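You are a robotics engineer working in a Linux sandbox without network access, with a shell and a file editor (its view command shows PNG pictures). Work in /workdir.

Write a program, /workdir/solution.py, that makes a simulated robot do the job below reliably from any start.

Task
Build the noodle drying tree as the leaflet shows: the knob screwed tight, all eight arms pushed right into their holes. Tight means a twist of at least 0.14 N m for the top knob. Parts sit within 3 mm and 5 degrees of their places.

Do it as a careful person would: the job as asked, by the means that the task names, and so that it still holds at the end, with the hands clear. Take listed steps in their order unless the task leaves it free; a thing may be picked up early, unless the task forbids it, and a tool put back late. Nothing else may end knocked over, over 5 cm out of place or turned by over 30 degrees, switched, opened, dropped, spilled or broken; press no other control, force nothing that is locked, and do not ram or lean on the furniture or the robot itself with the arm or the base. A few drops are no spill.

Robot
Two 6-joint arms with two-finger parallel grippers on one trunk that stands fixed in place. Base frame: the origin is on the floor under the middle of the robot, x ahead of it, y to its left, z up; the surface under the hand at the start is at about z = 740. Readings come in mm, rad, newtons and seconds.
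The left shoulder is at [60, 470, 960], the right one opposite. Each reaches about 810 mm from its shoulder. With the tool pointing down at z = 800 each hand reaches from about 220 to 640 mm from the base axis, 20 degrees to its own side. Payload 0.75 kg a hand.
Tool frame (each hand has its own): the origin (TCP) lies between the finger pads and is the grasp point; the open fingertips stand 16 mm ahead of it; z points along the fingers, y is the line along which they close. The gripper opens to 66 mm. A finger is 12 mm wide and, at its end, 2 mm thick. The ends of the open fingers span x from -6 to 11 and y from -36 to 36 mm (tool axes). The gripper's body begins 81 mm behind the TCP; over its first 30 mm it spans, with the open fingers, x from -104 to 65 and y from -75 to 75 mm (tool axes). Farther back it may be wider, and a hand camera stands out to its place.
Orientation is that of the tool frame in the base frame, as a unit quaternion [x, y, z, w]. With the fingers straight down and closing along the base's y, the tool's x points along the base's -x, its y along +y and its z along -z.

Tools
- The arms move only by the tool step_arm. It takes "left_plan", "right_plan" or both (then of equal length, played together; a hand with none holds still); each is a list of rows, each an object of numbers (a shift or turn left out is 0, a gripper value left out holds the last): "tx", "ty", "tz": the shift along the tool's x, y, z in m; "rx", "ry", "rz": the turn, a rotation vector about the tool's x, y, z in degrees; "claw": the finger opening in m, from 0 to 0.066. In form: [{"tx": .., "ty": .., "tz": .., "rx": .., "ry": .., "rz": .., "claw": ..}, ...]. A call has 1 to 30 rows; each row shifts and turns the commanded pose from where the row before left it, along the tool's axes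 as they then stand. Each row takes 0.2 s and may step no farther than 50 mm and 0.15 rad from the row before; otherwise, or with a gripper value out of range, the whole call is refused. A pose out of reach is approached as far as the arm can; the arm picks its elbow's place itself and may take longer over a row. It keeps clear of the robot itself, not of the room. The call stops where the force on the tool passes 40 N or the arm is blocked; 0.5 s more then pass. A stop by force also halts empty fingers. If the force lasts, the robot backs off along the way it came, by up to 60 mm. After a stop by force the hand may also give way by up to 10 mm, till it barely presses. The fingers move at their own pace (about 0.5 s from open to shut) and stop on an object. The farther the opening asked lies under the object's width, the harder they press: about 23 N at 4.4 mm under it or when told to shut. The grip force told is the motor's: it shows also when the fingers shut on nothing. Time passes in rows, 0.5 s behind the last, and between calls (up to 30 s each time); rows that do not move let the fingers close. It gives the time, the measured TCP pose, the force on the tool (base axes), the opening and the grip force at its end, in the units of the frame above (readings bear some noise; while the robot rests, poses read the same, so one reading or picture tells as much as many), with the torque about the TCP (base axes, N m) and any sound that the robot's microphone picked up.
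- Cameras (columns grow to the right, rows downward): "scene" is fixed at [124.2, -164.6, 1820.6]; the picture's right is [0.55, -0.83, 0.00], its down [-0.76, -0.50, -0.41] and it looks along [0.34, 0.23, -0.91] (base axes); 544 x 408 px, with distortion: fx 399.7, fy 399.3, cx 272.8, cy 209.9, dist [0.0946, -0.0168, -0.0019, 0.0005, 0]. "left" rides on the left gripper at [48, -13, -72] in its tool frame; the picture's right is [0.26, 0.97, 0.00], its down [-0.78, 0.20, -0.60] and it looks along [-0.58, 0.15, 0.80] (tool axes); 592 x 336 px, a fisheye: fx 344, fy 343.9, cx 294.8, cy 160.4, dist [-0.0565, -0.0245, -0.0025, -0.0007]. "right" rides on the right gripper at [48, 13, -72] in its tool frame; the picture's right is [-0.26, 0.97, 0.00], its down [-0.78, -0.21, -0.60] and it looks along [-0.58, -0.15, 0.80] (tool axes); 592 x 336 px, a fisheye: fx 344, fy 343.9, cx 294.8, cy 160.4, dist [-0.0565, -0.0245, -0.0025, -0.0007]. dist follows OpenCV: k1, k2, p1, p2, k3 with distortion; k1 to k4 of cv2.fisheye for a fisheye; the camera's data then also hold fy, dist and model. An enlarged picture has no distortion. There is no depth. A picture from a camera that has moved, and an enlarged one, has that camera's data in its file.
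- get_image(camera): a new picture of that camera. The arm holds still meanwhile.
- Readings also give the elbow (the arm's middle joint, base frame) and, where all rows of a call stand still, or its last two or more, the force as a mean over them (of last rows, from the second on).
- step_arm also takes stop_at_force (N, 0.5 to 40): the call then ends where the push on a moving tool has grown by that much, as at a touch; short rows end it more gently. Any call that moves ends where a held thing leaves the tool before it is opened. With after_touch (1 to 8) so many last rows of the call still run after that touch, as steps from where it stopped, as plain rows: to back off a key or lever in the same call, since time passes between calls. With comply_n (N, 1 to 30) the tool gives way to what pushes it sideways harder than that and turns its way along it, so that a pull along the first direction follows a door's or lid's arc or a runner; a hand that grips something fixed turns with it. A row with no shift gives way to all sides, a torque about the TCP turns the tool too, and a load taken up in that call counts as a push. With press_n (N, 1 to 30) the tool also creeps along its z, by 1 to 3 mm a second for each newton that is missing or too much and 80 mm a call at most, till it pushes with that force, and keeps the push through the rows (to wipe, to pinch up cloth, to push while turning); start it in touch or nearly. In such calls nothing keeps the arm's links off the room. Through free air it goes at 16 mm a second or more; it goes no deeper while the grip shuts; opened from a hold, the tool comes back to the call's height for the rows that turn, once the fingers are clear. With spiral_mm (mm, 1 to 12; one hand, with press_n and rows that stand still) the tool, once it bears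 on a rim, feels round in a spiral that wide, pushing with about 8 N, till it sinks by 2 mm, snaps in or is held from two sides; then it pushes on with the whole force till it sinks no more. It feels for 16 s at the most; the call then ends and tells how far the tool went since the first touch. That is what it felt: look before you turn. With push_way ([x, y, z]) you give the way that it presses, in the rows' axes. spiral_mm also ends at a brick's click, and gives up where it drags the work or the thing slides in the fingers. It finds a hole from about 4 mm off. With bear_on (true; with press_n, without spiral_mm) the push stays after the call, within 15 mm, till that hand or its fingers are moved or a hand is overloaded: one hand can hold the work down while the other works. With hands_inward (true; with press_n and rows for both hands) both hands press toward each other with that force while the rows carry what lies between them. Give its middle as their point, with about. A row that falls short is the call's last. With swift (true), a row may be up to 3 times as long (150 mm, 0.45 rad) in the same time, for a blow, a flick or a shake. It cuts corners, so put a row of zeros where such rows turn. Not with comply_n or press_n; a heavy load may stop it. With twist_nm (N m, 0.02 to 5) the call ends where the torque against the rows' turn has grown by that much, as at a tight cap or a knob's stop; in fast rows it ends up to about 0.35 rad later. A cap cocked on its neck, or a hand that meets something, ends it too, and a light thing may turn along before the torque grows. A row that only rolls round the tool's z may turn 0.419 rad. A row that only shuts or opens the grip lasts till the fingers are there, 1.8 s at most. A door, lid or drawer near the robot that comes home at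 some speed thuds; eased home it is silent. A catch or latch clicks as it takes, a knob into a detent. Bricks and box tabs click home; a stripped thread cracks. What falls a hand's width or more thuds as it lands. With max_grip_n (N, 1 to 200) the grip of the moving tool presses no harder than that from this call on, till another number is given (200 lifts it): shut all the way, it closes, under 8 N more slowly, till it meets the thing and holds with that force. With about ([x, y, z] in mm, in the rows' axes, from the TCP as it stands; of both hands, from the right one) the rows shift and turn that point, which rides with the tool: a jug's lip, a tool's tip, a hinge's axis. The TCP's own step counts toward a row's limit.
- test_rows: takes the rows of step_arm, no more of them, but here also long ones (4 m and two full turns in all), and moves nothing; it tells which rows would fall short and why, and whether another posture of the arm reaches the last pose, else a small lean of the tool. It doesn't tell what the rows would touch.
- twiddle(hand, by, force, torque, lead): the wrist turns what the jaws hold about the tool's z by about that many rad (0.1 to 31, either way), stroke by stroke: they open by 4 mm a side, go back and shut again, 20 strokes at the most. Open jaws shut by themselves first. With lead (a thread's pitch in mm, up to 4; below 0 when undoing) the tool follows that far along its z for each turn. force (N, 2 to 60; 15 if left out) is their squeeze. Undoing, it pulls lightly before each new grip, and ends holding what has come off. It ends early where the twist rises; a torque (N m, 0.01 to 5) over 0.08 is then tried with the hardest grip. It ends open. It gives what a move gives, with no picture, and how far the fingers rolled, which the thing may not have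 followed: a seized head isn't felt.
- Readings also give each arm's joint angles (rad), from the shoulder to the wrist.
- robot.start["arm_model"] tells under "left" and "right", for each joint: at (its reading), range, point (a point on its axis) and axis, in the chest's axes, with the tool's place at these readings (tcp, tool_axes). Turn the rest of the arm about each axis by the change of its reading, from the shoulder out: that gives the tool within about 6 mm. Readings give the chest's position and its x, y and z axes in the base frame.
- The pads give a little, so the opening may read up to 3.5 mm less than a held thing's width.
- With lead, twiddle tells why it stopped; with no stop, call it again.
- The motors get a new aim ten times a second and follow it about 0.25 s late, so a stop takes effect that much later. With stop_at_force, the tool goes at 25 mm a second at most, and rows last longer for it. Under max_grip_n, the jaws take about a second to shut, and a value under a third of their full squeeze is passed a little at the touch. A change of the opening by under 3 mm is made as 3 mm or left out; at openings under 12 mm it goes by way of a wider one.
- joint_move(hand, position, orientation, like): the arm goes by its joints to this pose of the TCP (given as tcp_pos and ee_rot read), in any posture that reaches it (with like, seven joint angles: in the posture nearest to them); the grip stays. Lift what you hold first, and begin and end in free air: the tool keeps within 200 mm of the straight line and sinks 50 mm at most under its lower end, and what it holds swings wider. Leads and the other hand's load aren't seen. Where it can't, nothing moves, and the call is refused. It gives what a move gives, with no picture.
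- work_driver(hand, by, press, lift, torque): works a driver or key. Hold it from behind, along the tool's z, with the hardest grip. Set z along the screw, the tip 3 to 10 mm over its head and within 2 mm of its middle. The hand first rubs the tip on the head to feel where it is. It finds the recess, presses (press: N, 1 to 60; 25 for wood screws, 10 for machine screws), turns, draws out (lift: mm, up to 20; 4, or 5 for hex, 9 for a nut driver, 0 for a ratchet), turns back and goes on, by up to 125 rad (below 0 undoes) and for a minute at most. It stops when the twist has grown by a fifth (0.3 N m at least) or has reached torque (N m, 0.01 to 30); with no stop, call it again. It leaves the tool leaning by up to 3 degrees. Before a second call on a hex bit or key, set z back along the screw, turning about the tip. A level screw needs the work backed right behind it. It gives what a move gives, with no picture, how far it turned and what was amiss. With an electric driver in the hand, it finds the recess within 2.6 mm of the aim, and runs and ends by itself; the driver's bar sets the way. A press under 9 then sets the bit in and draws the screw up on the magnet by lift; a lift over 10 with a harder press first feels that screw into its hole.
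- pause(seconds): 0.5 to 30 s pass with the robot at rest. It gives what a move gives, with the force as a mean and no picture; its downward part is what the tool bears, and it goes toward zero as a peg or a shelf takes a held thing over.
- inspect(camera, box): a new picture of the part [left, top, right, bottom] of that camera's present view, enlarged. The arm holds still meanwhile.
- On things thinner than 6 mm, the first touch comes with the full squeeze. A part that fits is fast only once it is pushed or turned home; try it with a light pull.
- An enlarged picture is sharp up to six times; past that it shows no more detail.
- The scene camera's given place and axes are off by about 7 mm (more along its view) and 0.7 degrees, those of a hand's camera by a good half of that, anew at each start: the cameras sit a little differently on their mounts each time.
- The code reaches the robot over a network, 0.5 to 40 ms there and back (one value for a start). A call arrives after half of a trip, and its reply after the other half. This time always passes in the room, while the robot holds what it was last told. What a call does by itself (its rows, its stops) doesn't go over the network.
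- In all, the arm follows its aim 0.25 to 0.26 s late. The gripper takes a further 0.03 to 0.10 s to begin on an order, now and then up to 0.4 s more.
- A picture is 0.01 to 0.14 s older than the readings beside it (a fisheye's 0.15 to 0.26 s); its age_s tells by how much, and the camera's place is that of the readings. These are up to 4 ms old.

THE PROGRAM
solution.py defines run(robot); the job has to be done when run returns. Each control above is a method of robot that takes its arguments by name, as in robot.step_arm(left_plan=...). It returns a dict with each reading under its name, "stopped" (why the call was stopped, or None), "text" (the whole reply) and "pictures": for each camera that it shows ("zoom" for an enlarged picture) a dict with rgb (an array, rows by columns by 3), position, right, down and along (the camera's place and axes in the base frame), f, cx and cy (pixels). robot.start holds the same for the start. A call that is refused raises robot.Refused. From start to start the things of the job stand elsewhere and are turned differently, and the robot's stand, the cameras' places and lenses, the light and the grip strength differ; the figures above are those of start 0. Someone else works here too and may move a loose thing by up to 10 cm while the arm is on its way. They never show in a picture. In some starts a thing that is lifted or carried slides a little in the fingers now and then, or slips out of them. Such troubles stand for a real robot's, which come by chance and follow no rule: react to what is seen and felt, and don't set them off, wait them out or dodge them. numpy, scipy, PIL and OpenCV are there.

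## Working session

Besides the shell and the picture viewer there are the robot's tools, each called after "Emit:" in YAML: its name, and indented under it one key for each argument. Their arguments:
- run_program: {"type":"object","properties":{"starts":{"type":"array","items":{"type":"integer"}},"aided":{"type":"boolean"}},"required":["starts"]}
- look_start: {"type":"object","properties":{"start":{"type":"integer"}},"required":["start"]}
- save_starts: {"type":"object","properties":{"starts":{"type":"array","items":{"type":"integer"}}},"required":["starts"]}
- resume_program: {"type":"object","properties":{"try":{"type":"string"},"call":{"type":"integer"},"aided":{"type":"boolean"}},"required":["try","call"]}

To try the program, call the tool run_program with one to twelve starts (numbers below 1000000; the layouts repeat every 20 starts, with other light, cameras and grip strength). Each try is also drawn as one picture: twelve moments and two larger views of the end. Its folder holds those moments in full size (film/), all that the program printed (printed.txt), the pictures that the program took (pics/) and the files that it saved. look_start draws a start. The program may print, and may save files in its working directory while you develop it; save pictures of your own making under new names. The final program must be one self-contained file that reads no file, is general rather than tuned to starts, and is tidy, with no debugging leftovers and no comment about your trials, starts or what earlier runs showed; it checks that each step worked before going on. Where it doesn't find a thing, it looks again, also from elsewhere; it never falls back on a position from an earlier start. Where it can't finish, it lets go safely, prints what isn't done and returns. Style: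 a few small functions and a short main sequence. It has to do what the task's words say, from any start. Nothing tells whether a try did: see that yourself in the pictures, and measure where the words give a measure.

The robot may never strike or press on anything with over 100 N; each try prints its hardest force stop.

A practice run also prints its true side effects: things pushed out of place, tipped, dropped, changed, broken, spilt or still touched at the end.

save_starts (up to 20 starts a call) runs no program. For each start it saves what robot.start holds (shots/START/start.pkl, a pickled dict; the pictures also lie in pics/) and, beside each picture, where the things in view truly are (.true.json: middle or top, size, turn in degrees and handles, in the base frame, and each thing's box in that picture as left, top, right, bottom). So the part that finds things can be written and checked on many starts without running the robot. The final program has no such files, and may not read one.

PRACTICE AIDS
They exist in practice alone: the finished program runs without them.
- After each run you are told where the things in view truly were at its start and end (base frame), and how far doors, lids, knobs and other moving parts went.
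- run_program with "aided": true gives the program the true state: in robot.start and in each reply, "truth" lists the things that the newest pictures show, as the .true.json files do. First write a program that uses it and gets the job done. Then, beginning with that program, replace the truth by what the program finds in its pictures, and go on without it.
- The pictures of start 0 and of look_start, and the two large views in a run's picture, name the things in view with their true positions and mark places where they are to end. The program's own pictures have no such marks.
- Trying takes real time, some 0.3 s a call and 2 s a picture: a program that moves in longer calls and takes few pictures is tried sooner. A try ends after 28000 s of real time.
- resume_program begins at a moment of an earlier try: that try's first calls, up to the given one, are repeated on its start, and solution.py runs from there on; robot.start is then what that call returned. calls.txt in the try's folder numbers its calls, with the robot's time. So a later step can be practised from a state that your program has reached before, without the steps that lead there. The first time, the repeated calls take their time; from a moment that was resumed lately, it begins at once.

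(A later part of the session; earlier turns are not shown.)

```bash
cd /workdir; for r in 051 052 053; do echo "=== $r"; cut -c1-200 runs/${r}_start28/log.txt | head -40; done
```

```text
=== 051
       fit locate dowel 0.87 d [-0.44 -0.05  0.04] [-0.   -0.01  0.39]
[1339 t2419 c2] locate dowel [ 514.79 -476.75  761.28] z[ 0.99 -0.11  0.  ] yaw 83.9  | TRUE dowel [506.0, -475.0, 762.0] y-6.0 t0 [758.0, 767.0]
[1339 t2419 c3] take dowel right lean 75 h 17 open 25 at [ 514.79 -476.75  761.28]
       fit take dowel 0.77 d [ 2.77 -0.8   0.36] [-0.01 -0.12  0.02]
     gap 7.8 miss [-0.4   0.   -0.83] [ 0.05 -1.1   0.35]
       fit sight base 0.74 d [0.29 0.64 0.24] [-0.    0.    0.01] | dowel 0.86 d [-2.   -1.34  1.23] [-0.04  0.05  0.1 ]
   ~1369 t2470.8 settle>follow>follow r-138:35.5 r-48:0.1 r43:0.1 r133:0.8 | hub ([369.0, -76.0, 948.0], 87.0, 0, [936.0, 960.0]) 
   ~1370 t2472.3 settle>follow>follow r-137:37.6 r-48:0.1 r43:0.1 r133:0.8 | hub ([369.0, -76.0, 948.0], 87.0, 0, [936.0, 960.0]) 
   ~1371 t2474.4 glide>follow>follow r-137:22.7 r-48:0.1 r43:0.1 r133:0.8 | hub ([369.0, -76.0, 948.0], 87.0, 0, [936.0, 960.0]) 
   ~1372 t2476.0 settle>follow>follow r-138:20.6 r-48:0.1 r43:0.1 r133:0.8 | hub ([369.0, -76.0, 948.0], 87.0, 0, [936.0, 960.0]) 
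   ~1373 t2477.5 settle>follow>follow r-138:22.1 r-48:0.1 r43:0.1 r133:0.8 | hub ([369.0, -76.0, 948.0], 87.0, 0, [936.0, 960.0]) 
   ~1374 t2479.1 settle>follow>follow r-138:13.6 r-48:0.1 r43:0.1 r133:0.8 | hub ([369.0, -76.0, 948.0], 87.0, 0, [936.0, 960.0]) 
   ~1375 t2481.0 glide>follow>follow r-138:9.4 r-47:0.8 r43:0.1 r133:0.8 | hub ([369.0, -76.0, 948.0], 88.0, 0, [936.0, 960.0]) 
   ~1376 t2482.0 height_seen>look>look r-138:9.4 r-47:0.8 r43:0.1 r133:0.8 | hub ([369.0, -76.0, 948.0], 88.0, 0, [936.0, 960.0]) 
       fit height_seen base 0.61 d [-0.21 -0.45  0.  ] [ 0. -0.  0.] | dowel 0.82 d [ 0.04 -0.03  0.02] [ 0.1  -0.11 -0.09]
[1377 t2482 c5]   height 9.2 off [-0.72 -0.59] tilt [0.2  0.23] TRUE h 9.4 dz 1.0 hub [369.0, -76.0, 948.0] y88.0 dowel y42.0 t1
   ~1378 t2484.9 glide>follow>follow r-137:0.8 r-49:0.2 r43:-0.6 r132:0.1 | hub ([369.0, -75.0, 948.0], 87.0, 0, [936.0, 960.0]) 
   ~1379 t2485.9 height_seen>look>look r-138:0.1 r-49:0.2 r43:-0.6 r132:0.1 | hub ([369.0, -75.0, 948.0], 87.0, 0, [936.0, 960.0]) 
       fit height_seen base 0.59 d [-0.03 -0.15  0.  ] [ 0. -0.  0.] | dowel 0.80 d [ 0.    0.01 -0.01] [ 0.03 -0.03  0.02]
[1380 t2486 c6]   height 0.2 off [-0.23 -0.17] tilt [0.18 0.36] TRUE h 0.1 dz 0.0 hub [369.0, -75.0, 948.0] y87.0 dowel y43.0 t1
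   ~1381 t2488.2 counted>mount>seat_part>push_in r-138:0.1 r-49:1.0 r42:-1.3 r132:0.1 | hub ([369.0, -75.0, 948.0], 87.0, 0, [936.0, 960.0]) 
   ~1382 t2490.3 counted>mount>seat_part>push_in r-138:0.1 r-49:1.6 r42:-1.3 r132:1.5 | hub ([369.0, -75.0, 948.0], 87.0, 0, [935.0, 960.0]) 
   ~1383 t2492.3 counted>mount>seat_part>push_in r-137:-0.6 r-48:2.3 r43:-0.6 r132:1.5 | hub ([369.0, -75.0, 948.0], 87.0, 0, [935.0, 960.0]) 
   ~1384 t2494.4 counted>mount>seat_part>push_in r-137:-0.6 r-48:2.3 r43:-0.6 r132:1.5 | hub ([369.0, -75.0, 948.0], 87.0, 0, [935.0, 960.0]) 
   ~1385 t2496.4 counted>mount>seat_part>push_in r-137:-0.6 r-48:2.3 r43:-0.6 r132:1.5 | hub ([369.0, -75.0, 948.0], 87.0, 0, [935.0, 960.0]) 
   ~1386 t2498.4 counted>mount>seat_part>push_in r-137:-0.6 r-48:2.3 r43:-0.6 r132:1.5 | hub ([369.0, -75.0, 948.0], 87.0, 0, [936.0, 960.0]) 
   ~1387 t2499.3 seat_part>park>travel>swing r-137:-0.6 r-48:2.3 r43:-0.6 r132:1.5 | hub ([369.0, -75.0, 948.0], 87.0, 0, [936.0, 960.0]) 
   ~1388 t2505.8 travel>follow>follow r-137:-0.6 r-48:3.0 r43:-0.6 r132:1.5 | hub ([369.0, -75.0, 948.0], 87.0, 0, [936.0, 960.0]) 
   ~1389 t2507.9 travel>follow>follow r-137:-0.6 r-48:3.0 r43:-0.6 r132:1.5 | hub ([369.0, -75.0, 948.0], 87.0, 0, [936.0, 960.0]) 
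   ~1390 t2508.7 seat_part>let_go>relax r-137:-0.6 r-48:2.3 r43:-0.6 r132:1.5 | hub ([369.0, -75.0, 948.0], 87.0, 0, [935.0, 960.0]) 
   ~1391 t2509.8 let_go>set_gap>set_gap r-139:1.6 r-48:5.1 r43:-0.6 r133:3.6 | hub ([369.0, -75.0, 948.0], 87.0, 0, [936.0, 960.0]) 
   ~1392 t2512.2 glide>follow>follow r-139:5.2 r44:-0.7 | hub ([369.0, -76.0, 948.0], 88.0, 0, [936.0, 960.0]) 
   ~1393 t2513.0 see_in_hub>watch>travel>swing r-139:5.2 r44:-0.7 | hub ([369.0, -76.0, 948.0], 88.0, 0, [936.0, 960.0]) 
   ~1394 t2515.8 travel>follow>follow r-139:5.2 r44:-0.7 | hub ([369.0, -76.0, 948.0], 88.0, 0, [936.0, 960.0]) 
   ~1395 t2516.9 watch>set_gap>set_gap r-139:5.2 r44:-0.7 | hub ([369.0, -76.0, 948.0], 88.0, 0, [936.0, 960.0]) 
   ~1396 t2517.9 is_seated>see_in_hub>look>look r-139:5.2 r44:-0.7 | hub ([369.0, -76.0, 948.0], 88.0, 0, [936.0, 960.0]) 
   ~1398 t2518.8 see_in_hub>watch>travel>swing r-139:5.2 r44:-0.7 | hub ([369.0, -76.0, 948.0], 88.0, 0, [936.0, 960.0]) 
   ~1399 t2522.0 travel>follow>follow r-139:5.2 r44:-0.7 | hub ([369.0, -76.0, 948.0], 88.0, 0, [936.0, 960.0]) 
   ~1400 t2523.0 is_seated>see_in_hub>look>look r-139:5.2 r44:-0.7 | hub ([369.0, -76.0, 948.0], 88.0, 0, [936.0, 960.0]) 
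       fit see_in_hub base 0.62 d [0.17 1.72 0.06] [-0.   -0.   -0.05] | dowel 0.68 d [-0.77  3.18 -0.53] [ 0.71 -0.55 -1.88]
=== 052
       fit locate dowel 0.87 d [-0.55  0.31  0.05] [-0.   -0.03  0.39]
[1339 t2419 c1] locate dowel [ 514.68 -476.39  761.29] z[ 0.99 -0.11  0.  ] yaw 83.9  | TRUE dowel [506.0, -475.0, 762.0] y-6.0 t0 [758.0, 767.0]
[1339 t2419 c2] take dowel right lean 75 h 17 open 25 at [ 514.68 -476.39  761.29]
       fit take dowel 0.74 d [ 2.57 -0.84  0.37] [-0.01 -0.12  0.04]
     gap 7.8 miss [-0.7   0.   -0.35] [-0.06 -0.64  0.14]
       fit sight base 0.75 d [0.51 0.5  0.38] [-0.   -0.   -0.19] | dowel 0.86 d [-1.87 -1.47  1.54] [ 0.13 -0.16  0.12]
       fit height_seen base 0.68 d [-0.09 -0.14  0.  ] [ 0.  0. -0.] | dowel 0.80 d [-0.15  0.16 -0.15] [-0.03  0.04  0.08]
[1376 t2480 c4]   height 9.5 off [-0.42 -0.3 ] tilt [0.16 0.25] TRUE h 9.4 dz 0.0 hub [369.0, -76.0, 948.0] y87.0 dowel y42.0 t0
       fit height_seen base 0.68 d [0.03 0.09 0.  ] [0. 0. 0.] | dowel 0.77 d [-0.04  0.05 -0.05] [ 0.04 -0.05  0.  ]
[1379 t2484 c5]   height 1.5 off [-1.05  0.34] tilt [0.18 0.43] TRUE h 0.9 dz 1.0 hub [369.0, -75.0, 948.0] y86.0 dowel y42.0 t0
       fit height_seen base 0.64 d [ 0.02 -0.13  0.  ] [ 0. -0.  0.] | dowel 0.73 d [-0.04  0.01  0.01] [ 0.03 -0.04 -0.24]
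[1382 t2487 c5]   height -0.4 off [ 0.11 -0.83] tilt [0.59 0.91] TRUE h -0.5 dz 1.0 hub [370.0, -73.0, 948.0] y86.0 dowel y41.0 t1
burst held
  None -138 h-0.5 z948 943/952 y41 t0 |  -48 h 0.9 z944 935/954 y-48 t18 |   42 h 0.1 z944 934/954 y-137 t108 |  132 h 0.1 z945 935/954 y132 t36 || red h 948 935/960 y87 t1 short 916 896/936 y-107 t1 
  None -138 h-0.5 z948 943/952 y41 t0 |  -48 h 0.9 z944 935/954 y-48 t18 |   42 h 0.1 z944 934/954 y-137 t108 |  132 h 0.1 z945 935/954 y132 t36 || red h 948 935/960 y87 t1 short 916 896/936 y-107 t1 
  None -138 h-0.5 z948 943/952 y41 t0 |  -48 h 0.9 z944 935/954 y-48 t18 |   42 h 0.1 z944 934/954 y-137 t108 |  132 h 0.1 z945 935/954 y132 t36 || red h 948 935/960 y87 t1 short 916 896/936 y-107 t1 
  None -138 h-0.5 z948 943/952 y41 t0 |  -48 h 0.9 z944 935/954 y-48 t18 |   42 h 0.1 z944 934/954 y-137 t108 |  132 h 0.1 z945 935/954 y132 t36 || red h 948 935/960 y87 t1 short 916 896/936 y-107 t1 
  None -138 h-0.5 z948 943/952 y41 t0 |  -48 h 0.9 z944 935/954 y-48 t18 |   42 h 0.1 z944 934/954 y-137 t108 |  132 h 0.1 z945 935/954 y132 t36 || red h 948 935/960 y87 t1 short 916 896/936 y-107 t1 
  None -138 h-0.5 z948 943/952 y41 t0 |  -48 h 0.9 z944 935/954 y-48 t18 |   42 h 0.1 z944 934/954 y-137 t108 |  132 h 0.1 z945 935/954 y132 t36 || red h 948 935/960 y87 t1 short 916 896/936 y-107 t1 
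  None -138 h-0.5 z948 943/952 y41 t0 |  -48 h 0.9 z944 935/954 y-48 t18 |   42 h 0.1 z944 934/954 y-137 t108 |  132 h 0.1 z945 935/954 y132 t36 || red h 948 935/960 y87 t1 short 916 896/936 y-107 t1 
  None -138 h-0.5 z948 943/952 y41 t0 |  -48 h 0.9 z944 935/954 y-48 t18 |   42 h 0.1 z944 934/954 y-137 t108 |  132 h 0.1 z945 935/954 y132 t36 || red h 948 935/960 y87 t1 short 916 896/936 y-107 t1 
burst relaxed
  None -138 h-0.5 z948 943/953 y41 t0 |  -48 h 0.9 z945 935/954 y-48 t18 |   43 h-0.6 z944 934/954 y-137 t108 |  132 h 0.1 z945 935/954 y132 t36 || red h 948 935/960 y87 t1 short 916 896/936 y-107 t1 
  None -138 h-0.5 z948 943/953 y41 t0 |  -48 h 0.9 z945 935/954 y-48 t18 |   43 h-0.6 z944 934/954 y-137 t108 |  132 h 0.1 z945 935/954 y132 t35 || red h 948 935/960 y87 t1 short 916 896/936 y-107 t1 
  None -138 h-0.5 z948 943/953 y41 t0 |  -48 h 0.9 z945 935/954 y-48 t18 |   43 h-0.6 z944 934/954 y-137 t108 |  132 h 0.1 z945 935/954 y132 t35 || red h 948 935/960 y87 t1 short 916 896/936 y-107 t1 
burst open
  None -137 h 0.8 z945 938/953 y43 t3 |  -49 h 2.4 z945 935/954 y-50 t26 |   43 h-0.6 z945 937/954 y-137 t107 |  134 h 2.2 z945 936/955 y134 t36 || red h 948 936/960 y87 t0 short 916 896/936 y-107 t0 
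  None -137 h 0.8 z945 937/953 y43 t3 |  -49 h 2.4 z947 941/954 y-50 t27 |   43 h-0.6 z946 937/954 y-137 t108 |  134 h 2.2 z944 934/955 y134 t37 || red h 948 936/960 y87 t0 short 916 896/936 y-107 t0 
  None -137 h 0.8 z945 936/953 y43 t3 |  -49 h 2.4 z944 934/954 y-50 t26 |   43 h-0.6 z946 938/954 y-137 t109 |  134 h 2.2 z945 935/955 y134 t36 || red h 948 936/960 y87 t0 short 916 896/936 y-107 t0 
  None -137 h 0.8 z946 940/953 y43 t1 |  -49 h 3.0 z945 935/954 y-50 t28 |   43 h-0.6 z946 937/954 y-137 t109 |  134 h 2.2 z944 935/954 y134 t36 || red h 948 936/960 y87 t0 short 916 896/936 y-107 t0 
  None -137 h 0.8 z945 938/953 y43 t3 |  -49 h 3.0 z947 940/954 y-50 t28 |   43 h-0.6 z946 937/954 y-137 t109 |  134 h 2.2 z947 940/954 y134 t36 || red h 948 936/960 y87 t0 short 916 896/936 y-107 t0 
  None -137 h 0.8 z946 939/953 y43 t2 |  -49 h 3.8 z945 936/954 y-50 t28 |   43 h-0.6 z946 938/954 y-137 t109 |  134 h 2.2 z945 936/955 y134 t36 || red h 948 936/960 y87 t0 short 916 896/936 y-107 t0 
  None -137 h 0.8 z945 937/953 y43 t3 |  -50 h 3.1 z949 942/956 y-50 t27 |   43 h-0.6 z946 937/954 y-137 t108 |  134 h 2.2 z947 941/954 y134 t36 || red h 948 936/960 y87 t0 short 916 896/936 y-107 t0 
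  None -137 h 0.8 z947 941/952 y43 t1 |  -50 h 3.1 z945 936/955 y-50 t28 |   43 h-0.6 z946 938/954 y-137 t109 |  134 h 2.2 z944 934/955 y134 t36 || red h 948 936/960 y87 t0 short 916 896/936 y-107 t0 
  None -137 h 0.8 z947 942/952 y43 t1 |  -49 h 3.8 z946 939/954 y-50 t28 |   43 h-0.6 z946 937/954 y-137 t109 |  134 h 2.2 z945 936/955 y134 t36 || red h 948 936/960 y87 t0 short 916 896/936 y-107 t0 
  None -137 h 0.8 z945 937/953 y43 t3 |  -49 h 3.8 z945 935/954 y-50 t28 |   43 h-0.6 z946 937/954 y-137 t109 |  134 h 2.2 z945 935/955 y134 t37 || red h 948 936/960 y87 t0 short 916 896/936 y-107 t0 
  None -137 h 0.8 z946 939/953 y43 t2 |  -49 h 3.8 z946 939/954 y-50 t28 |   43 h-0.6 z945 937/954 y-137 t108 |  134 h 2.2 z948 941/954 y134 t36 || red h 948 936/960 y87 t0 short 916 896/936 y-107 t0 
  None -137 h 0.8 z946 940/953 y43 t2 |  -49 h 3.8 z946 937/954 y-50 t27 |   43 h-0.6 z945 937/954 y-137 t108 |  134 h 2.9 z946 938/955 y134 t36 || red h 948 936/960 y87 t0 short 916 896/936 y-107 t0 
  None -137 h 0.8 z945 937/953 y43 t3 |  -49 h 3.8 z946 937/954 y-50 t25 |   43 h-0.6 z946 937/954 y-137 t108 |  133 h 2.9 z946 939/954 y134 t36 || red h 948 936/960 y87 t0 short 916 896/936 y-107 t0 
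  None -137 h 0.8 z946 939/953 y43 t2 |  -49 h 5.2 z947 940/954 y-50 t23 |   43 h-0.6 z946 937/954 y-137 t107 |  133 h 2.9 z947 939/954 y134 t36 || red h 948 936/960 y87 t0 short 916 896/936 y-107 t0 
=== 053
       fit locate dowel 0.87 d [-0.45  0.01  0.03] [-0.   -0.01  0.39]
[1339 t2419 c1] locate dowel [ 514.78 -476.69  761.28] z[ 0.99 -0.11  0.  ] yaw 83.9  | TRUE dowel [506.0, -475.0, 762.0] y-6.0 t0 [758.0, 767.0]
[1339 t2419 c2] take dowel right lean 75 h 17 open 25 at [ 514.78 -476.69  761.28]
       fit take dowel 0.74 d [ 2.73 -0.79  0.38] [-0.01 -0.13  0.03]
     gap 7.8 miss [-0.53  0.   -1.06] [-0.18 -0.65  0.03]
       fit sight base 0.77 d [0.78 0.64 0.26] [-0.  0. -0.] | dowel 0.87 d [-1.82 -1.63  0.1 ] [-0.88  0.95  0.08]
  entered  -137 h15.7 z949 944/954 t0 |  -48 h 1.5 z945 936/954 t17 |   43 h-0.6 z944 933/954 t108 |  133 h-0.6 z945 935/955 t35 || hub [370.0, -74.0, 948.0] 935/961 y88 t1
  entered  -137 h15.7 z949 944/954 t0 |  -48 h 1.5 z945 936/954 t17 |   43 h-0.6 z944 933/954 t108 |  133 h-0.6 z945 935/955 t35 || hub [370.0, -74.0, 948.0] 935/961 y88 t1
       fit height_seen base 0.62 d [-0.01 -0.15  0.  ] [-0.  0. -0.] | dowel 0.78 d [-0.12  0.12 -0.11] [ 0.08 -0.09 -0.15]
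[1380 t2486 c4]   height 8.6 off [-1.89 -0.75] tilt [0.28 0.25] TRUE h 7.9 dz 2.0 hub [369.0, -75.0, 948.0] y88.0 dowel y43.0 t1
       fit height_seen base 0.58 d [-0.1  -0.02  0.  ] [-0.  0.  0.] | dowel 0.78 d [ 0.17 -0.15  0.14] [ 0.09 -0.09  0.04]
[1383 t2490 c5]   height 1.2 off [-1.73 -0.04] tilt [0.42 0.31] TRUE h 1.5 dz 2.0 hub [370.0, -75.0, 948.0] y88.0 dowel y43.0 t1
       fit height_seen base 0.61 d [ 0.12 -0.01  0.  ] [-0.  0.  0.] | dowel 0.78 d [-0.17  0.16 -0.17] [-0.17  0.19  0.26]
[1386 t2494 c5]   height -0.6 off [-0.83  0.16] tilt [0.7  0.64] TRUE h -0.6 dz 1.0 hub [371.0, -74.0, 948.0] y88.0 dowel y43.0 t1
  pushed   -137 h-0.6 z948 943/953 t1 |  -47 h 0.1 z944 935/954 t18 |   44 h 0.0 z945 935/954 t108 |  134 h 0.8 z945 935/954 t36 || hub [370.0, -76.0, 948.0] 936/960 y88 t0
  pushed   -137 h-0.6 z948 943/953 t1 |  -47 h 0.1 z944 935/954 t18 |   44 h 0.0 z945 935/954 t108 |  134 h 0.8 z945 935/954 t36 || hub [370.0, -76.0, 948.0] 936/960 y88 t0
  pushed   -137 h-0.6 z948 943/953 t1 |  -47 h 0.1 z944 935/954 t18 |   44 h 0.0 z945 935/954 t108 |  134 h 0.8 z945 935/954 t36 || hub [370.0, -76.0, 948.0] 936/960 y88 t0
       fit height_seen base 0.67 d [0.06 0.12 0.  ] [-0.  0.  0.] | dowel 0.79 d [-0.07  0.04 -0.02] [-0.06  0.07 -0.08]
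[1389 t2497 c5]   height -0.1 off [-0.05 -0.26] tilt [0.25 0.15] TRUE h -1.3 dz 0.0 hub [369.0, -76.0, 948.0] y88.0 dowel y43.0 t1
  neutral  -137 h 0.1 z949 944/954 t0 |  -47 h 2.9 z945 936/954 t17 |   44 h-0.7 z943 932/954 t108 |  134 h 0.8 z945 934/955 t35 || hub [369.0, -75.0, 948.0] 935/961 y88 t2
       fit height_seen base 0.59 d [-0.16 -0.05  0.  ] [-0.  0.  0.] | dowel 0.77 d [ 0.2  -0.19  0.19] [ 0.23 -0.25 -0.27]
[1393 t2501 c6]   height 0.6 off [-0.78 -0.51] tilt [0.35 0.29] TRUE h 0.1 dz 1.0 hub [369.0, -75.0, 948.0] y88.0 dowel y43.0 t0
  neutral  -136 h 0.8 z949 944/953 t0 |  -47 h 2.2 z945 935/954 t18 |   44 h-0.7 z945 936/954 t108 |  134 h 0.8 z945 934/955 t36 || hub [369.0, -75.0, 948.0] 936/960 y88 t0
grip 4.4 8.6
  weak     -136 h 2.2 z948 944/953 t0 |  -47 h 2.2 z944 935/954 t18 |   43 h 0.1 z945 936/954 t108 |  133 h 1.5 z945 934/955 t36 || hub [369.0, -75.0, 948.0] 936/960 y88 t0
  weak     -136 h 2.2 z948 944/953 t0 |  -47 h 2.2 z944 935/954 t18 |   43 h 0.1 z945 936/954 t108 |  133 h 1.5 z945 934/955 t36 || hub [369.0, -75.0, 948.0] 936/960 y88 t0
  lower    -136 h-0.7 z945 938/953 t3 |  -47 h 4.3 z944 933/954 t19 |   43 h 0.1 z946 937/954 t108 |  133 h 4.3 z944 934/955 t36 || hub [369.0, -76.0, 948.0] 936/960 y88 t0
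miss [ 0.84 -1.43  0.18] [-1.02  0.84 -0.19]
  lower    -136 h 0.8 z944 936/953 t3 |  -47 h 3.6 z943 932/954 t20 |   44 h-0.7 z947 939/955 t107 |  134 h 3.6 z945 935/955 t37 || hub [369.0, -77.0, 948.0] 935/961 y88 t1
  lower    -136 h 0.8 z944 936/953 t3 |  -47 h 3.6 z943 932/954 t20 |   44 h-0.7 z947 939/955 t107 |  134 h 3.6 z945 935/955 t37 || hub [369.0, -77.0, 948.0] 935/961 y88 t1
  open     -136 h 0.0 z945 937/954 t11 |  -47 h 5.0 z944 933/954 t18 |   43 h 0.1 z945 936/954 t108 |  133 h 4.3 z944 932/955 t36 || hub [369.0, -75.0, 948.0] 936/960 y88 t0
  open     -136 h 0.0 z945 937/954 t11 |  -47 h 5.0 z944 933/954 t18 |   43 h 0.1 z945 936/954 t108 |  133 h 4.3 z944 932/955 t36 || hub [369.0, -75.0, 948.0] 936/960 y88 t0
  open     -136 h 0.0 z945 937/954 t11 |  -47 h 5.0 z944 933/954 t18 |   43 h 0.1 z945 936/954 t108 |  133 h 4.3 z944 932/955 t36 || hub [369.0, -75.0, 948.0] 936/960 y88 t0
  open     -136 h 0.0 z945 937/954 t11 |  -47 h 5.0 z944 933/954 t18 |   43 h 0.1 z945 936/954 t108 |  133 h 4.3 z944 932/955 t36 || hub [369.0, -75.0, 948.0] 936/960 y88 t0
  open     -136 h 0.0 z945 937/954 t11 |  -47 h 5.0 z944 933/954 t18 |   43 h 0.1 z945 936/954 t108 |  133 h 4.3 z944 932/955 t36 || hub [369.0, -75.0, 948.0] 936/960 y88 t0
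  open     -136 h 0.0 z945 937/954 t11 |  -47 h 5.0 z944 933/954 t18 |   43 h 0.1 z945 936/954 t108 |  133 h 4.3 z944 932/955 t36 || hub [369.0, -75.0, 948.0] 936/960 y88 t0
  later    -136 h 0.0 z945 937/954 t11 |  -47 h 5.0 z944 933/954 t18 |   43 h 0.1 z945 936/954 t108 |  133 h 4.3 z944 932/955 t36 || hub [369.0, -75.0, 948.0] 936/960 y88 t0
  later    -136 h 0.0 z945 937/954 t11 |  -47 h 5.0 z944 933/954 t18 |   43 h 0.1 z945 936/954 t108 |  133 h 4.3 z944 932/955 t36 || hub [369.0, -75.0, 948.0] 936/960 y88 t0
  later    -136 h 0.0 z945 937/954 t11 |  -47 h 5.0 z944 933/954 t18 |   43 h 0.1 z945 936/954 t108 |  133 h 4.3 z944 932/955 t36 || hub [369.0, -75.0, 948.0] 936/960 y88 t0
  later    -136 h 0.0 z945 937/954 t11 |  -47 h 5.0 z944 933/954 t18 |   43 h 0.1 z945 936/954 t108 |  133 h 4.3 z944 932/955 t36 || hub [369.0, -75.0, 948.0] 936/960 y88 t0
```

```bash
cd /workdir && for s in 22 25 26 29 30; do echo "=== $s"; grep -E "seated dowel|Trying again|Stopped" runs/050_start$s/log.txt | sed -E 's/TRUE h ([-0-9.]+) dz.*ALL/T \1 ALL/' | cut -c1-170 | head -24; done
```

```text
=== 22
[773 t1446 c74] seated dowel True [ 3.3  -0.14  1.57] T -0.1 ALL d-24:-0.1
[860 t1601 c81] seated dowel True [3.72 0.76 0.75] T 0.3 ALL d-26:1.2 d66:0.3
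[930 t1723 c87] seated dowel True [ 3.7  -0.29 -0.  ] T -0.6 ALL d-115:-0.6 d-24:0.3 d67:0.5
[997 t1837 c95] seated dowel True [ 2.82 -0.96  1.25] T 0.1 ALL d-112:0.1 d-23:1.4 d68:-0.3 d158:0.1
[1064 t1945 c100] seated dowel True [ 2.25 -0.6  -0.17] T -0.6 ALL d-112:-0.3 d-22:1.0 d69:-0.7 d159:0.6 r25:-0.6
[1128 t2051 c106] seated dowel True [3.39 2.11 0.17] T -1.0 ALL d-113:0.5 d-23:0.5 d68:-0.3 d157:0.5 r-66:-1.0 r23:0.5
[1193 t2166 c113] seated dowel True [3.98 0.75 0.31] T -0.6 ALL d-113:0.5 d-23:0.5 d68:-0.3 d158:0.1 r-66:-0.1 r23:-0.5 r115:-0.6
[1263 t2290 c119] seated dowel True [3.03 0.27 0.35] T -0.3 ALL d-113:-0.5 d-23:0.5 d68:-0.3 d157:0.5 r-158:-0.3 r-68:0.1 r22:0.1 r114:-0.1
[1271 t2301 c121] seated dowel True [2.85 0.51 0.52] T -0.3 ALL d-113:-0.5 d-23:0.5 d68:-0.3 d157:0.5 r-158:-0.3 r-68:0.1 r22:0.1 r114:-0.1
[1282 t2324 c123] seated dowel True [4.05 2.2  0.24] T -0.1 ALL d-113:-0.5 d-23:0.5 d68:-0.3 d157:0.5 r-158:-0.3 r-68:0.1 r22:0.1 r114:-0.1
[1292 t2346 c124] seated dowel True [3.48 1.55 0.24] T 0.1 ALL d-113:-0.5 d-23:0.5 d68:-0.3 d157:0.5 r-158:-0.3 r-68:0.1 r22:0.1 r114:-0.1
[1300 t2358 c126] seated dowel True [ 2.47 -0.38  0.09] T 0.1 ALL d-113:-0.5 d-23:0.5 d68:-0.3 d157:0.5 r-158:-0.3 r-68:0.1 r22:0.1 r114:-0.1
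[1308 t2371 c128] seated dowel True [ 2.71 -1.43  1.09] T 0.5 ALL d-113:-0.5 d-23:0.5 d68:-0.3 d157:0.5 r-158:-0.3 r-68:0.1 r22:0.1 r114:-0.1
[1316 t2383 c129] seated dowel True [ 3.81 -0.56  0.19] T -0.5 ALL d-113:-0.5 d-23:0.5 d68:-0.3 d157:0.5 r-158:-0.3 r-68:0.1 r22:0.1 r114:-0.1
[1327 t2405 c131] seated dowel True [3.56 0.44 0.62] T -0.3 ALL d-113:-0.5 d-23:0.5 d68:-0.3 d157:0.5 r-158:-0.3 r-68:0.1 r22:0.1 r114:-0.1
[1337 t2427 c132] seated dowel True [ 3.11 -1.38  1.51] T 0.5 ALL d-113:-0.5 d-23:0.5 d68:-0.3 d157:0.5 r-158:-0.3 r-68:0.1 r22:0.1 r114:-0.1
=== 25
Trying again: the knob is no longer where it was.
Trying again: the knob is no longer where it was.
Trying again: the knob is no longer where it was.
Trying again: the knob is not seen between the fingers.
[845 t1560 c99] seated dowel True [ 2.7  -1.51  0.56] T -0.1 ALL d-28:-0.1
[934 t1714 c106] seated dowel True [3.5  0.22 0.48] T -0.2 ALL d-28:-0.6 d63:-0.2
[999 t1822 c111] seated dowel True [3.74 0.63 0.61] T -0.2 ALL d-117:-0.2 d-28:-0.6 d63:-0.2
[1059 t1924 c118] seated dowel True [ 2.9  -1.06  0.54] T -0.1 ALL d-117:0.3 d-30:-0.0 d62:-0.1 d152:-0.1
Trying again: the dowel or the tree is not seen where it should be.
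Trying again: the dowel did not go in.
Trying again: the dowel did not go in.
Trying again: the dowel did not go in.
Trying again: no place to put the dowel down.
Trying again: no place to put the dowel down.
Trying again: no place to put the dowel down.
Trying again: no place to put the dowel down.
Trying again: no place to put the dowel down.
Trying again: no place to put the dowel down.
Trying again: no place to put the dowel down.
Trying again: no place to put the dowel down.
Trying again: no place to put the dowel down.
Stopped: it did not work out in many tries. Not done: arm, arm, arm, arm, last check of the arms.
=== 26
[929 t1679 c112] seated dowel True [ 3.12 -1.63  0.98] T 0.3 ALL d16:0.3
[999 t1812 c119] seated dowel True [ 2.32 -1.33  0.22] T -0.7 ALL d-71:-0.7 d18:0.9
[1089 t1971 c126] seated dowel True [ 3.46 -0.93  0.54] T -0.1 ALL d-72:-0.1 d16:0.3 d108:-0.1
[1154 t2089 c132] seated dowel True [3.17 0.05 0.9 ] T 0.2 ALL d-162:0.2 d-71:-0.7 d17:0.6 d108:-0.1
[1225 t2219 c138] seated dowel True [2.05 0.36 0.4 ] T -1.0 ALL d-161:0.5 d-72:0.2 d17:-0.4 d109:-0.7 r-24:-1.0
[1319 t2389 c146] seated dowel True [ 3.59 -0.05  0.69] T 0.3 ALL d-161:0.5 d-72:0.2 d17:-0.4 d109:-0.4 r-24:-0.1 r66:0.3
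[1381 t2497 c152] seated dowel True [ 2.65 -2.01  0.62] T 0.3 ALL d-161:0.5 d-71:0.5 d18:-0.1 d109:-0.4 r-114:0.3 r-24:-0.1 r66:0.3
Trying again: the dowel did not go in.
[1488 t2689 c161] seated dowel True [ 3.21 -0.47  0.55] T -0.1 ALL d-161:-0.4 d-71:0.5 d18:0.9 d109:-0.7 r-115:0.8 r-23:-0.5 r67:0.9 r156:-0.1
[1496 t2702 c163] seated dowel True [ 3.26 -0.53  0.55] T -0.1 ALL d-161:-0.4 d-71:0.5 d18:0.9 d109:-0.7 r-115:0.8 r-23:-0.5 r67:0.9 r156:-0.1
[1504 t2714 c165] seated dowel True [ 2.49 -3.09  0.86] T 0.8 ALL d-161:-0.4 d-71:0.5 d18:0.9 d109:-0.7 r-115:0.8 r-23:-0.5 r67:0.9 r156:-0.1
[1512 t2727 c166] seated dowel True [ 3.64 -0.74  1.56] T 0.9 ALL d-161:-0.4 d-71:0.5 d18:0.9 d109:-0.7 r-115:0.8 r-23:-0.5 r67:0.9 r156:-0.1
[1520 t2740 c168] seated dowel True [1.86 0.32 0.34] T -0.5 ALL d-161:-0.4 d-71:0.5 d18:0.9 d109:-0.7 r-115:0.8 r-23:-0.5 r67:0.9 r156:-0.1
[1528 t2752 c169] seated dowel True [3.55 0.56 0.9 ] T -0.4 ALL d-161:-0.4 d-71:0.5 d18:0.9 d109:-0.7 r-115:0.8 r-23:-0.5 r67:0.9 r156:-0.1
[1536 t2763 c171] seated dowel True [ 3.5  -0.85  1.24] T -0.7 ALL d-161:-0.4 d-71:0.5 d18:0.9 d109:-0.7 r-115:0.8 r-23:-0.5 r67:0.9 r156:-0.1
[1545 t2782 c173] seated dowel True [ 2.57 -0.13  0.12] T 0.5 ALL d-161:-0.4 d-71:0.5 d18:0.9 d109:-0.7 r-115:0.8 r-23:-0.5 r67:0.9 r156:-0.1
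[1553 t2797 c175] seated dowel True [ 3.1  -1.82  0.91] T 0.9 ALL d-161:-0.4 d-71:0.5 d18:0.9 d109:-0.7 r-115:0.8 r-23:-0.5 r67:0.9 r156:-0.1
=== 29
Trying again: the fingers did not close on the washer.
Trying again: the washer is no longer where it was.
[777 t1374 c73] seated dowel True [ 3.02 -1.7   0.16] T -0.3 ALL d15:-0.3
[842 t1489 c79] seated dowel True [3.17 0.12 1.  ] T 0.9 ALL d-72:0.9 d16:0.3
[917 t1618 c86] seated dowel False [4.12 0.07 2.99] T 2.2 ALL d-73:0.6 d15:0.7 d106:2.2
[961 t1687 c90] seated dowel True [4.35 0.51 0.34] T 0.6 ALL d-74:0.3 d15:-0.3 d107:0.6
[1030 t1819 c98] seated dowel True [ 3.14 -0.37  0.37] T -0.5 ALL d-166:-0.5 d-75:0.7 d13:0.2 d106:0.0
[1096 t1930 c104] seated dowel True [ 2.66 -0.53  0.98] T 0.9 ALL d-165:-0.3 d-74:0.0 d14:-0.7 d106:0.3 r-30:0.9
[1181 t2080 c112] seated dowel True [ 3.6  -0.69  0.74] T 0.9 ALL d-165:-0.3 d-74:0.0 d14:-0.7 d106:0.3 r-28:3.9 r60:0.9
[1245 t2188 c117] seated dowel True [3.45 0.85 0.5 ] T 0.4 ALL d-165:-1.2 d-74:0.3 d14:0.5 d106:0.0 r-119:0.4 r-29:3.5 r60:-0.0
[1311 t2308 c124] seated dowel True [3.29 1.67 0.44] T -1.0 ALL d-165:-0.3 d-74:0.0 d14:-0.5 d106:0.3 r-119:1.7 r-29:4.8 r59:0.5 r151:-1.0
[1319 t2320 c126] seated dowel True [3.32 1.91 0.45] T -1.0 ALL d-165:-0.3 d-74:0.0 d14:-0.5 d106:0.3 r-119:1.7 r-29:4.8 r59:0.5 r151:-1.0
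[1330 t2344 c128] seated dowel True [4.03 0.99 0.72] T 1.7 ALL d-165:-0.3 d-74:0.0 d14:-0.5 d106:0.3 r-119:1.7 r-29:4.8 r59:0.5 r151:-1.0
[1340 t2366 c130] seated dowel False [ 3.43 -0.13  2.02] T 0.5 ALL d-165:-0.3 d-74:0.0 d14:-0.5 d106:0.3 r-119:1.7 r-29:4.8 r59:0.5 r151:-1.0
[1383 t2442 c134] seated dowel True [ 3.29 -0.65  0.38] T -0.4 ALL d-165:-0.3 d-74:0.3 d14:-0.5 d106:0.3 r-119:1.7 r-30:5.3 r59:-0.4 r151:-0.5
[1394 t2465 c136] seated dowel False [4.81 0.73 6.68] T 5.3 ALL d-165:-0.3 d-74:0.3 d14:-0.5 d106:0.3 r-119:1.7 r-30:5.3 r59:-0.4 r151:-0.5
[1439 t2540 c140] seated dowel False [ 6.66 -0.12  8.7 ] T 6.7 ALL d-165:-1.2 d-74:0.3 d13:0.2 d106:0.0 r-30:6.7 r61:5.7
[1479 t2608 c144] seated dowel False [ 3.47 -0.26  3.31] T 1.6 ALL d-164:0.0 d-74:0.3 d14:-0.5 d106:0.3 r-28:1.6 r65:7.5
[1525 t2685 c149] seated dowel True [3.01 0.2  0.77] T -0.9 ALL d-164:-1.0 d-74:0.3 d14:0.5 d106:0.0 r-30:-0.9
[1536 t2708 c151] seated dowel True [2.91 0.14 0.17] T -1.0 ALL d-164:-1.0 d-74:0.3 d14:0.5 d106:0.0 r-30:-0.9
[1544 t2720 c153] seated dowel True [4.08 0.68 0.4 ] T 0.0 ALL d-164:-1.0 d-74:0.3 d14:0.5 d106:0.0 r-30:-0.9
[1554 t2741 c155] seated dowel True [4.1  1.08 0.65] T 0.3 ALL d-164:-1.0 d-74:0.3 d14:0.5 d106:0.0 r-30:-0.9
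[1565 t2765 c156] seated dowel True [ 3.46 -1.84  0.65] T 0.5 ALL d-164:-1.0 d-74:0.3 d14:0.5 d106:0.0 r-30:-0.9
Trying again: the dowel or the tree is not seen where it should be.
=== 30
Trying again: the fingers did not close on the dowel.
[767 t1414 c75] seated dowel True [ 3.09 -0.5   0.43] T -0.2 ALL d39:-0.2
[837 t1548 c81] seated dowel True [ 2.84 -0.28 -0.25] T 0.3 ALL d-50:0.3 d40:0.3
[917 t1690 c89] seated dowel True [ 3.39 -0.35  0.61] T 0.3 ALL d-50:-1.1 d42:-0.5 d130:0.3
[992 t1823 c95] seated dowel True [ 2.94  0.01 -0.1 ] T 0.3 ALL d-140:0.3 d-50:-0.3 d41:-0.4 d130:-0.3
[1064 t1949 c101] seated dowel True [3.08 0.7  0.37] T -0.9 ALL d-139:-0.4 d-49:-0.4 d41:0.2 d130:-0.3 r-3:-0.9
[1161 t2122 c108] seated dowel True [ 3.38 -0.94  0.44] T -0.8 ALL d-139:-0.4 d-49:-0.4 d41:0.2 d130:-0.3 r-3:0.1 r86:-0.8
[1232 t2242 c114] seated dowel True [ 3.49 -1.54  1.15] T 0.2 ALL d-139:-0.4 d-50:-1.1 d42:-0.5 d130:0.3 r-94:0.2 r-3:0.1 r87:0.2
[1296 t2358 c120] seated dowel True [ 3.29 -0.19  1.15] T 0.1 ALL d-139:0.2 d-49:-0.4 d42:-0.5 d130:0.3 r-93:2.1 r-2:1.1 r87:2.1 r177:0.1
[1304 t2371 c122] seated dowel True [ 3.26 -0.35  1.11] T 0.1 ALL d-139:0.2 d-49:-0.4 d42:-0.5 d130:0.3 r-93:2.1 r-2:1.1 r87:2.1 r177:0.1
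[1316 t2395 c124] seated dowel True [ 4.17 -0.17  1.62] T 2.1 ALL d-139:0.2 d-49:-0.4 d42:-0.5 d130:0.3 r-93:2.1 r-2:1.1 r87:2.1 r177:0.1
[1326 t2417 c125] seated dowel True [ 4.54 -1.11 -0.09] T 2.1 ALL d-139:0.2 d-49:-0.4 d42:-0.5 d130:0.3 r-93:2.1 r-2:1.1 r87:2.1 r177:0.1
[1334 t2430 c127] seated dowel False [3.1  0.16 2.11] T 1.1 ALL d-139:0.2 d-49:-0.4 d42:-0.5 d130:0.3 r-93:2.1 r-2:1.1 r87:2.1 r177:0.1
[1380 t2503 c131] seated dowel True [2.75 0.4  0.6 ] T 0.1 ALL d-139:0.2 d-49:-0.4 d42:-0.5 d130:0.3 r-93:2.1 r-2:0.1 r87:3.1 r177:1.1
[1388 t2516 c133] seated dowel True [ 3.05  0.18 -0.09] T 0.2 ALL d-139:0.2 d-49:-0.4 d42:-0.5 d130:0.3 r-93:2.1 r-2:0.1 r87:3.1 r177:1.1
[1396 t2528 c134] seated dowel True [ 3.39 -1.72  0.78] T 0.3 ALL d-139:0.2 d-49:-0.4 d42:-0.5 d130:0.3 r-93:2.1 r-2:0.1 r87:3.1 r177:1.1
[1404 t2542 c136] seated dowel True [ 3.22 -1.11 -0.07] T -0.4 ALL d-139:0.2 d-49:-0.4 d42:-0.5 d130:0.3 r-93:2.1 r-2:0.1 r87:3.1 r177:1.1
[1412 t2554 c138] seated dowel True [3.32 0.28 1.17] T -0.5 ALL d-139:0.2 d-49:-0.4 d42:-0.5 d130:0.3 r-93:2.1 r-2:0.1 r87:3.1 r177:1.1
[1420 t2567 c139] seated dowel True [3.36 0.3  1.86] T 1.1 ALL d-139:0.2 d-49:-0.4 d42:-0.5 d130:0.3 r-93:2.1 r-2:0.1 r87:3.1 r177:1.1
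[1430 t2589 c141] seated dowel False [ 3.83 -0.81  3.6 ] T 2.1 ALL d-139:0.2 d-49:-0.4 d42:-0.5 d130:0.3 r-93:2.1 r-2:0.1 r87:3.1 r177:1.1
[1492 t2686 c148] seated dowel True [ 3.4  -1.    0.78] T -0.7 ALL d-141:0.5 d-47:0.1 d43:0.1 d130:0.3 r-95:-0.7 r-5:0.3 r84:2.5 r174:1.5
[1502 t2708 c151] seated dowel False [ 3.69 -2.9   3.23] T 2.5 ALL d-141:0.5 d-47:0.1 d43:0.1 d130:0.3 r-95:-0.7 r-5:0.3 r84:2.5 r174:1.5
[1545 t2783 c154] seated dowel True [ 4.53 -0.46  0.39] T 1.4 ALL d-141:-0.2 d-47:-0.6 d43:0.8 d130:1.1 r-93:3.1 r-5:3.4 r84:1.4 r175:2.4
[1553 t2796 c156] seated dowel False [3.7  0.08 4.26] T 3.4 ALL d-141:-0.2 d-47:-0.6 d43:0.8 d130:1.1 r-93:3.1 r-5:3.4 r84:1.4 r175:2.4
```

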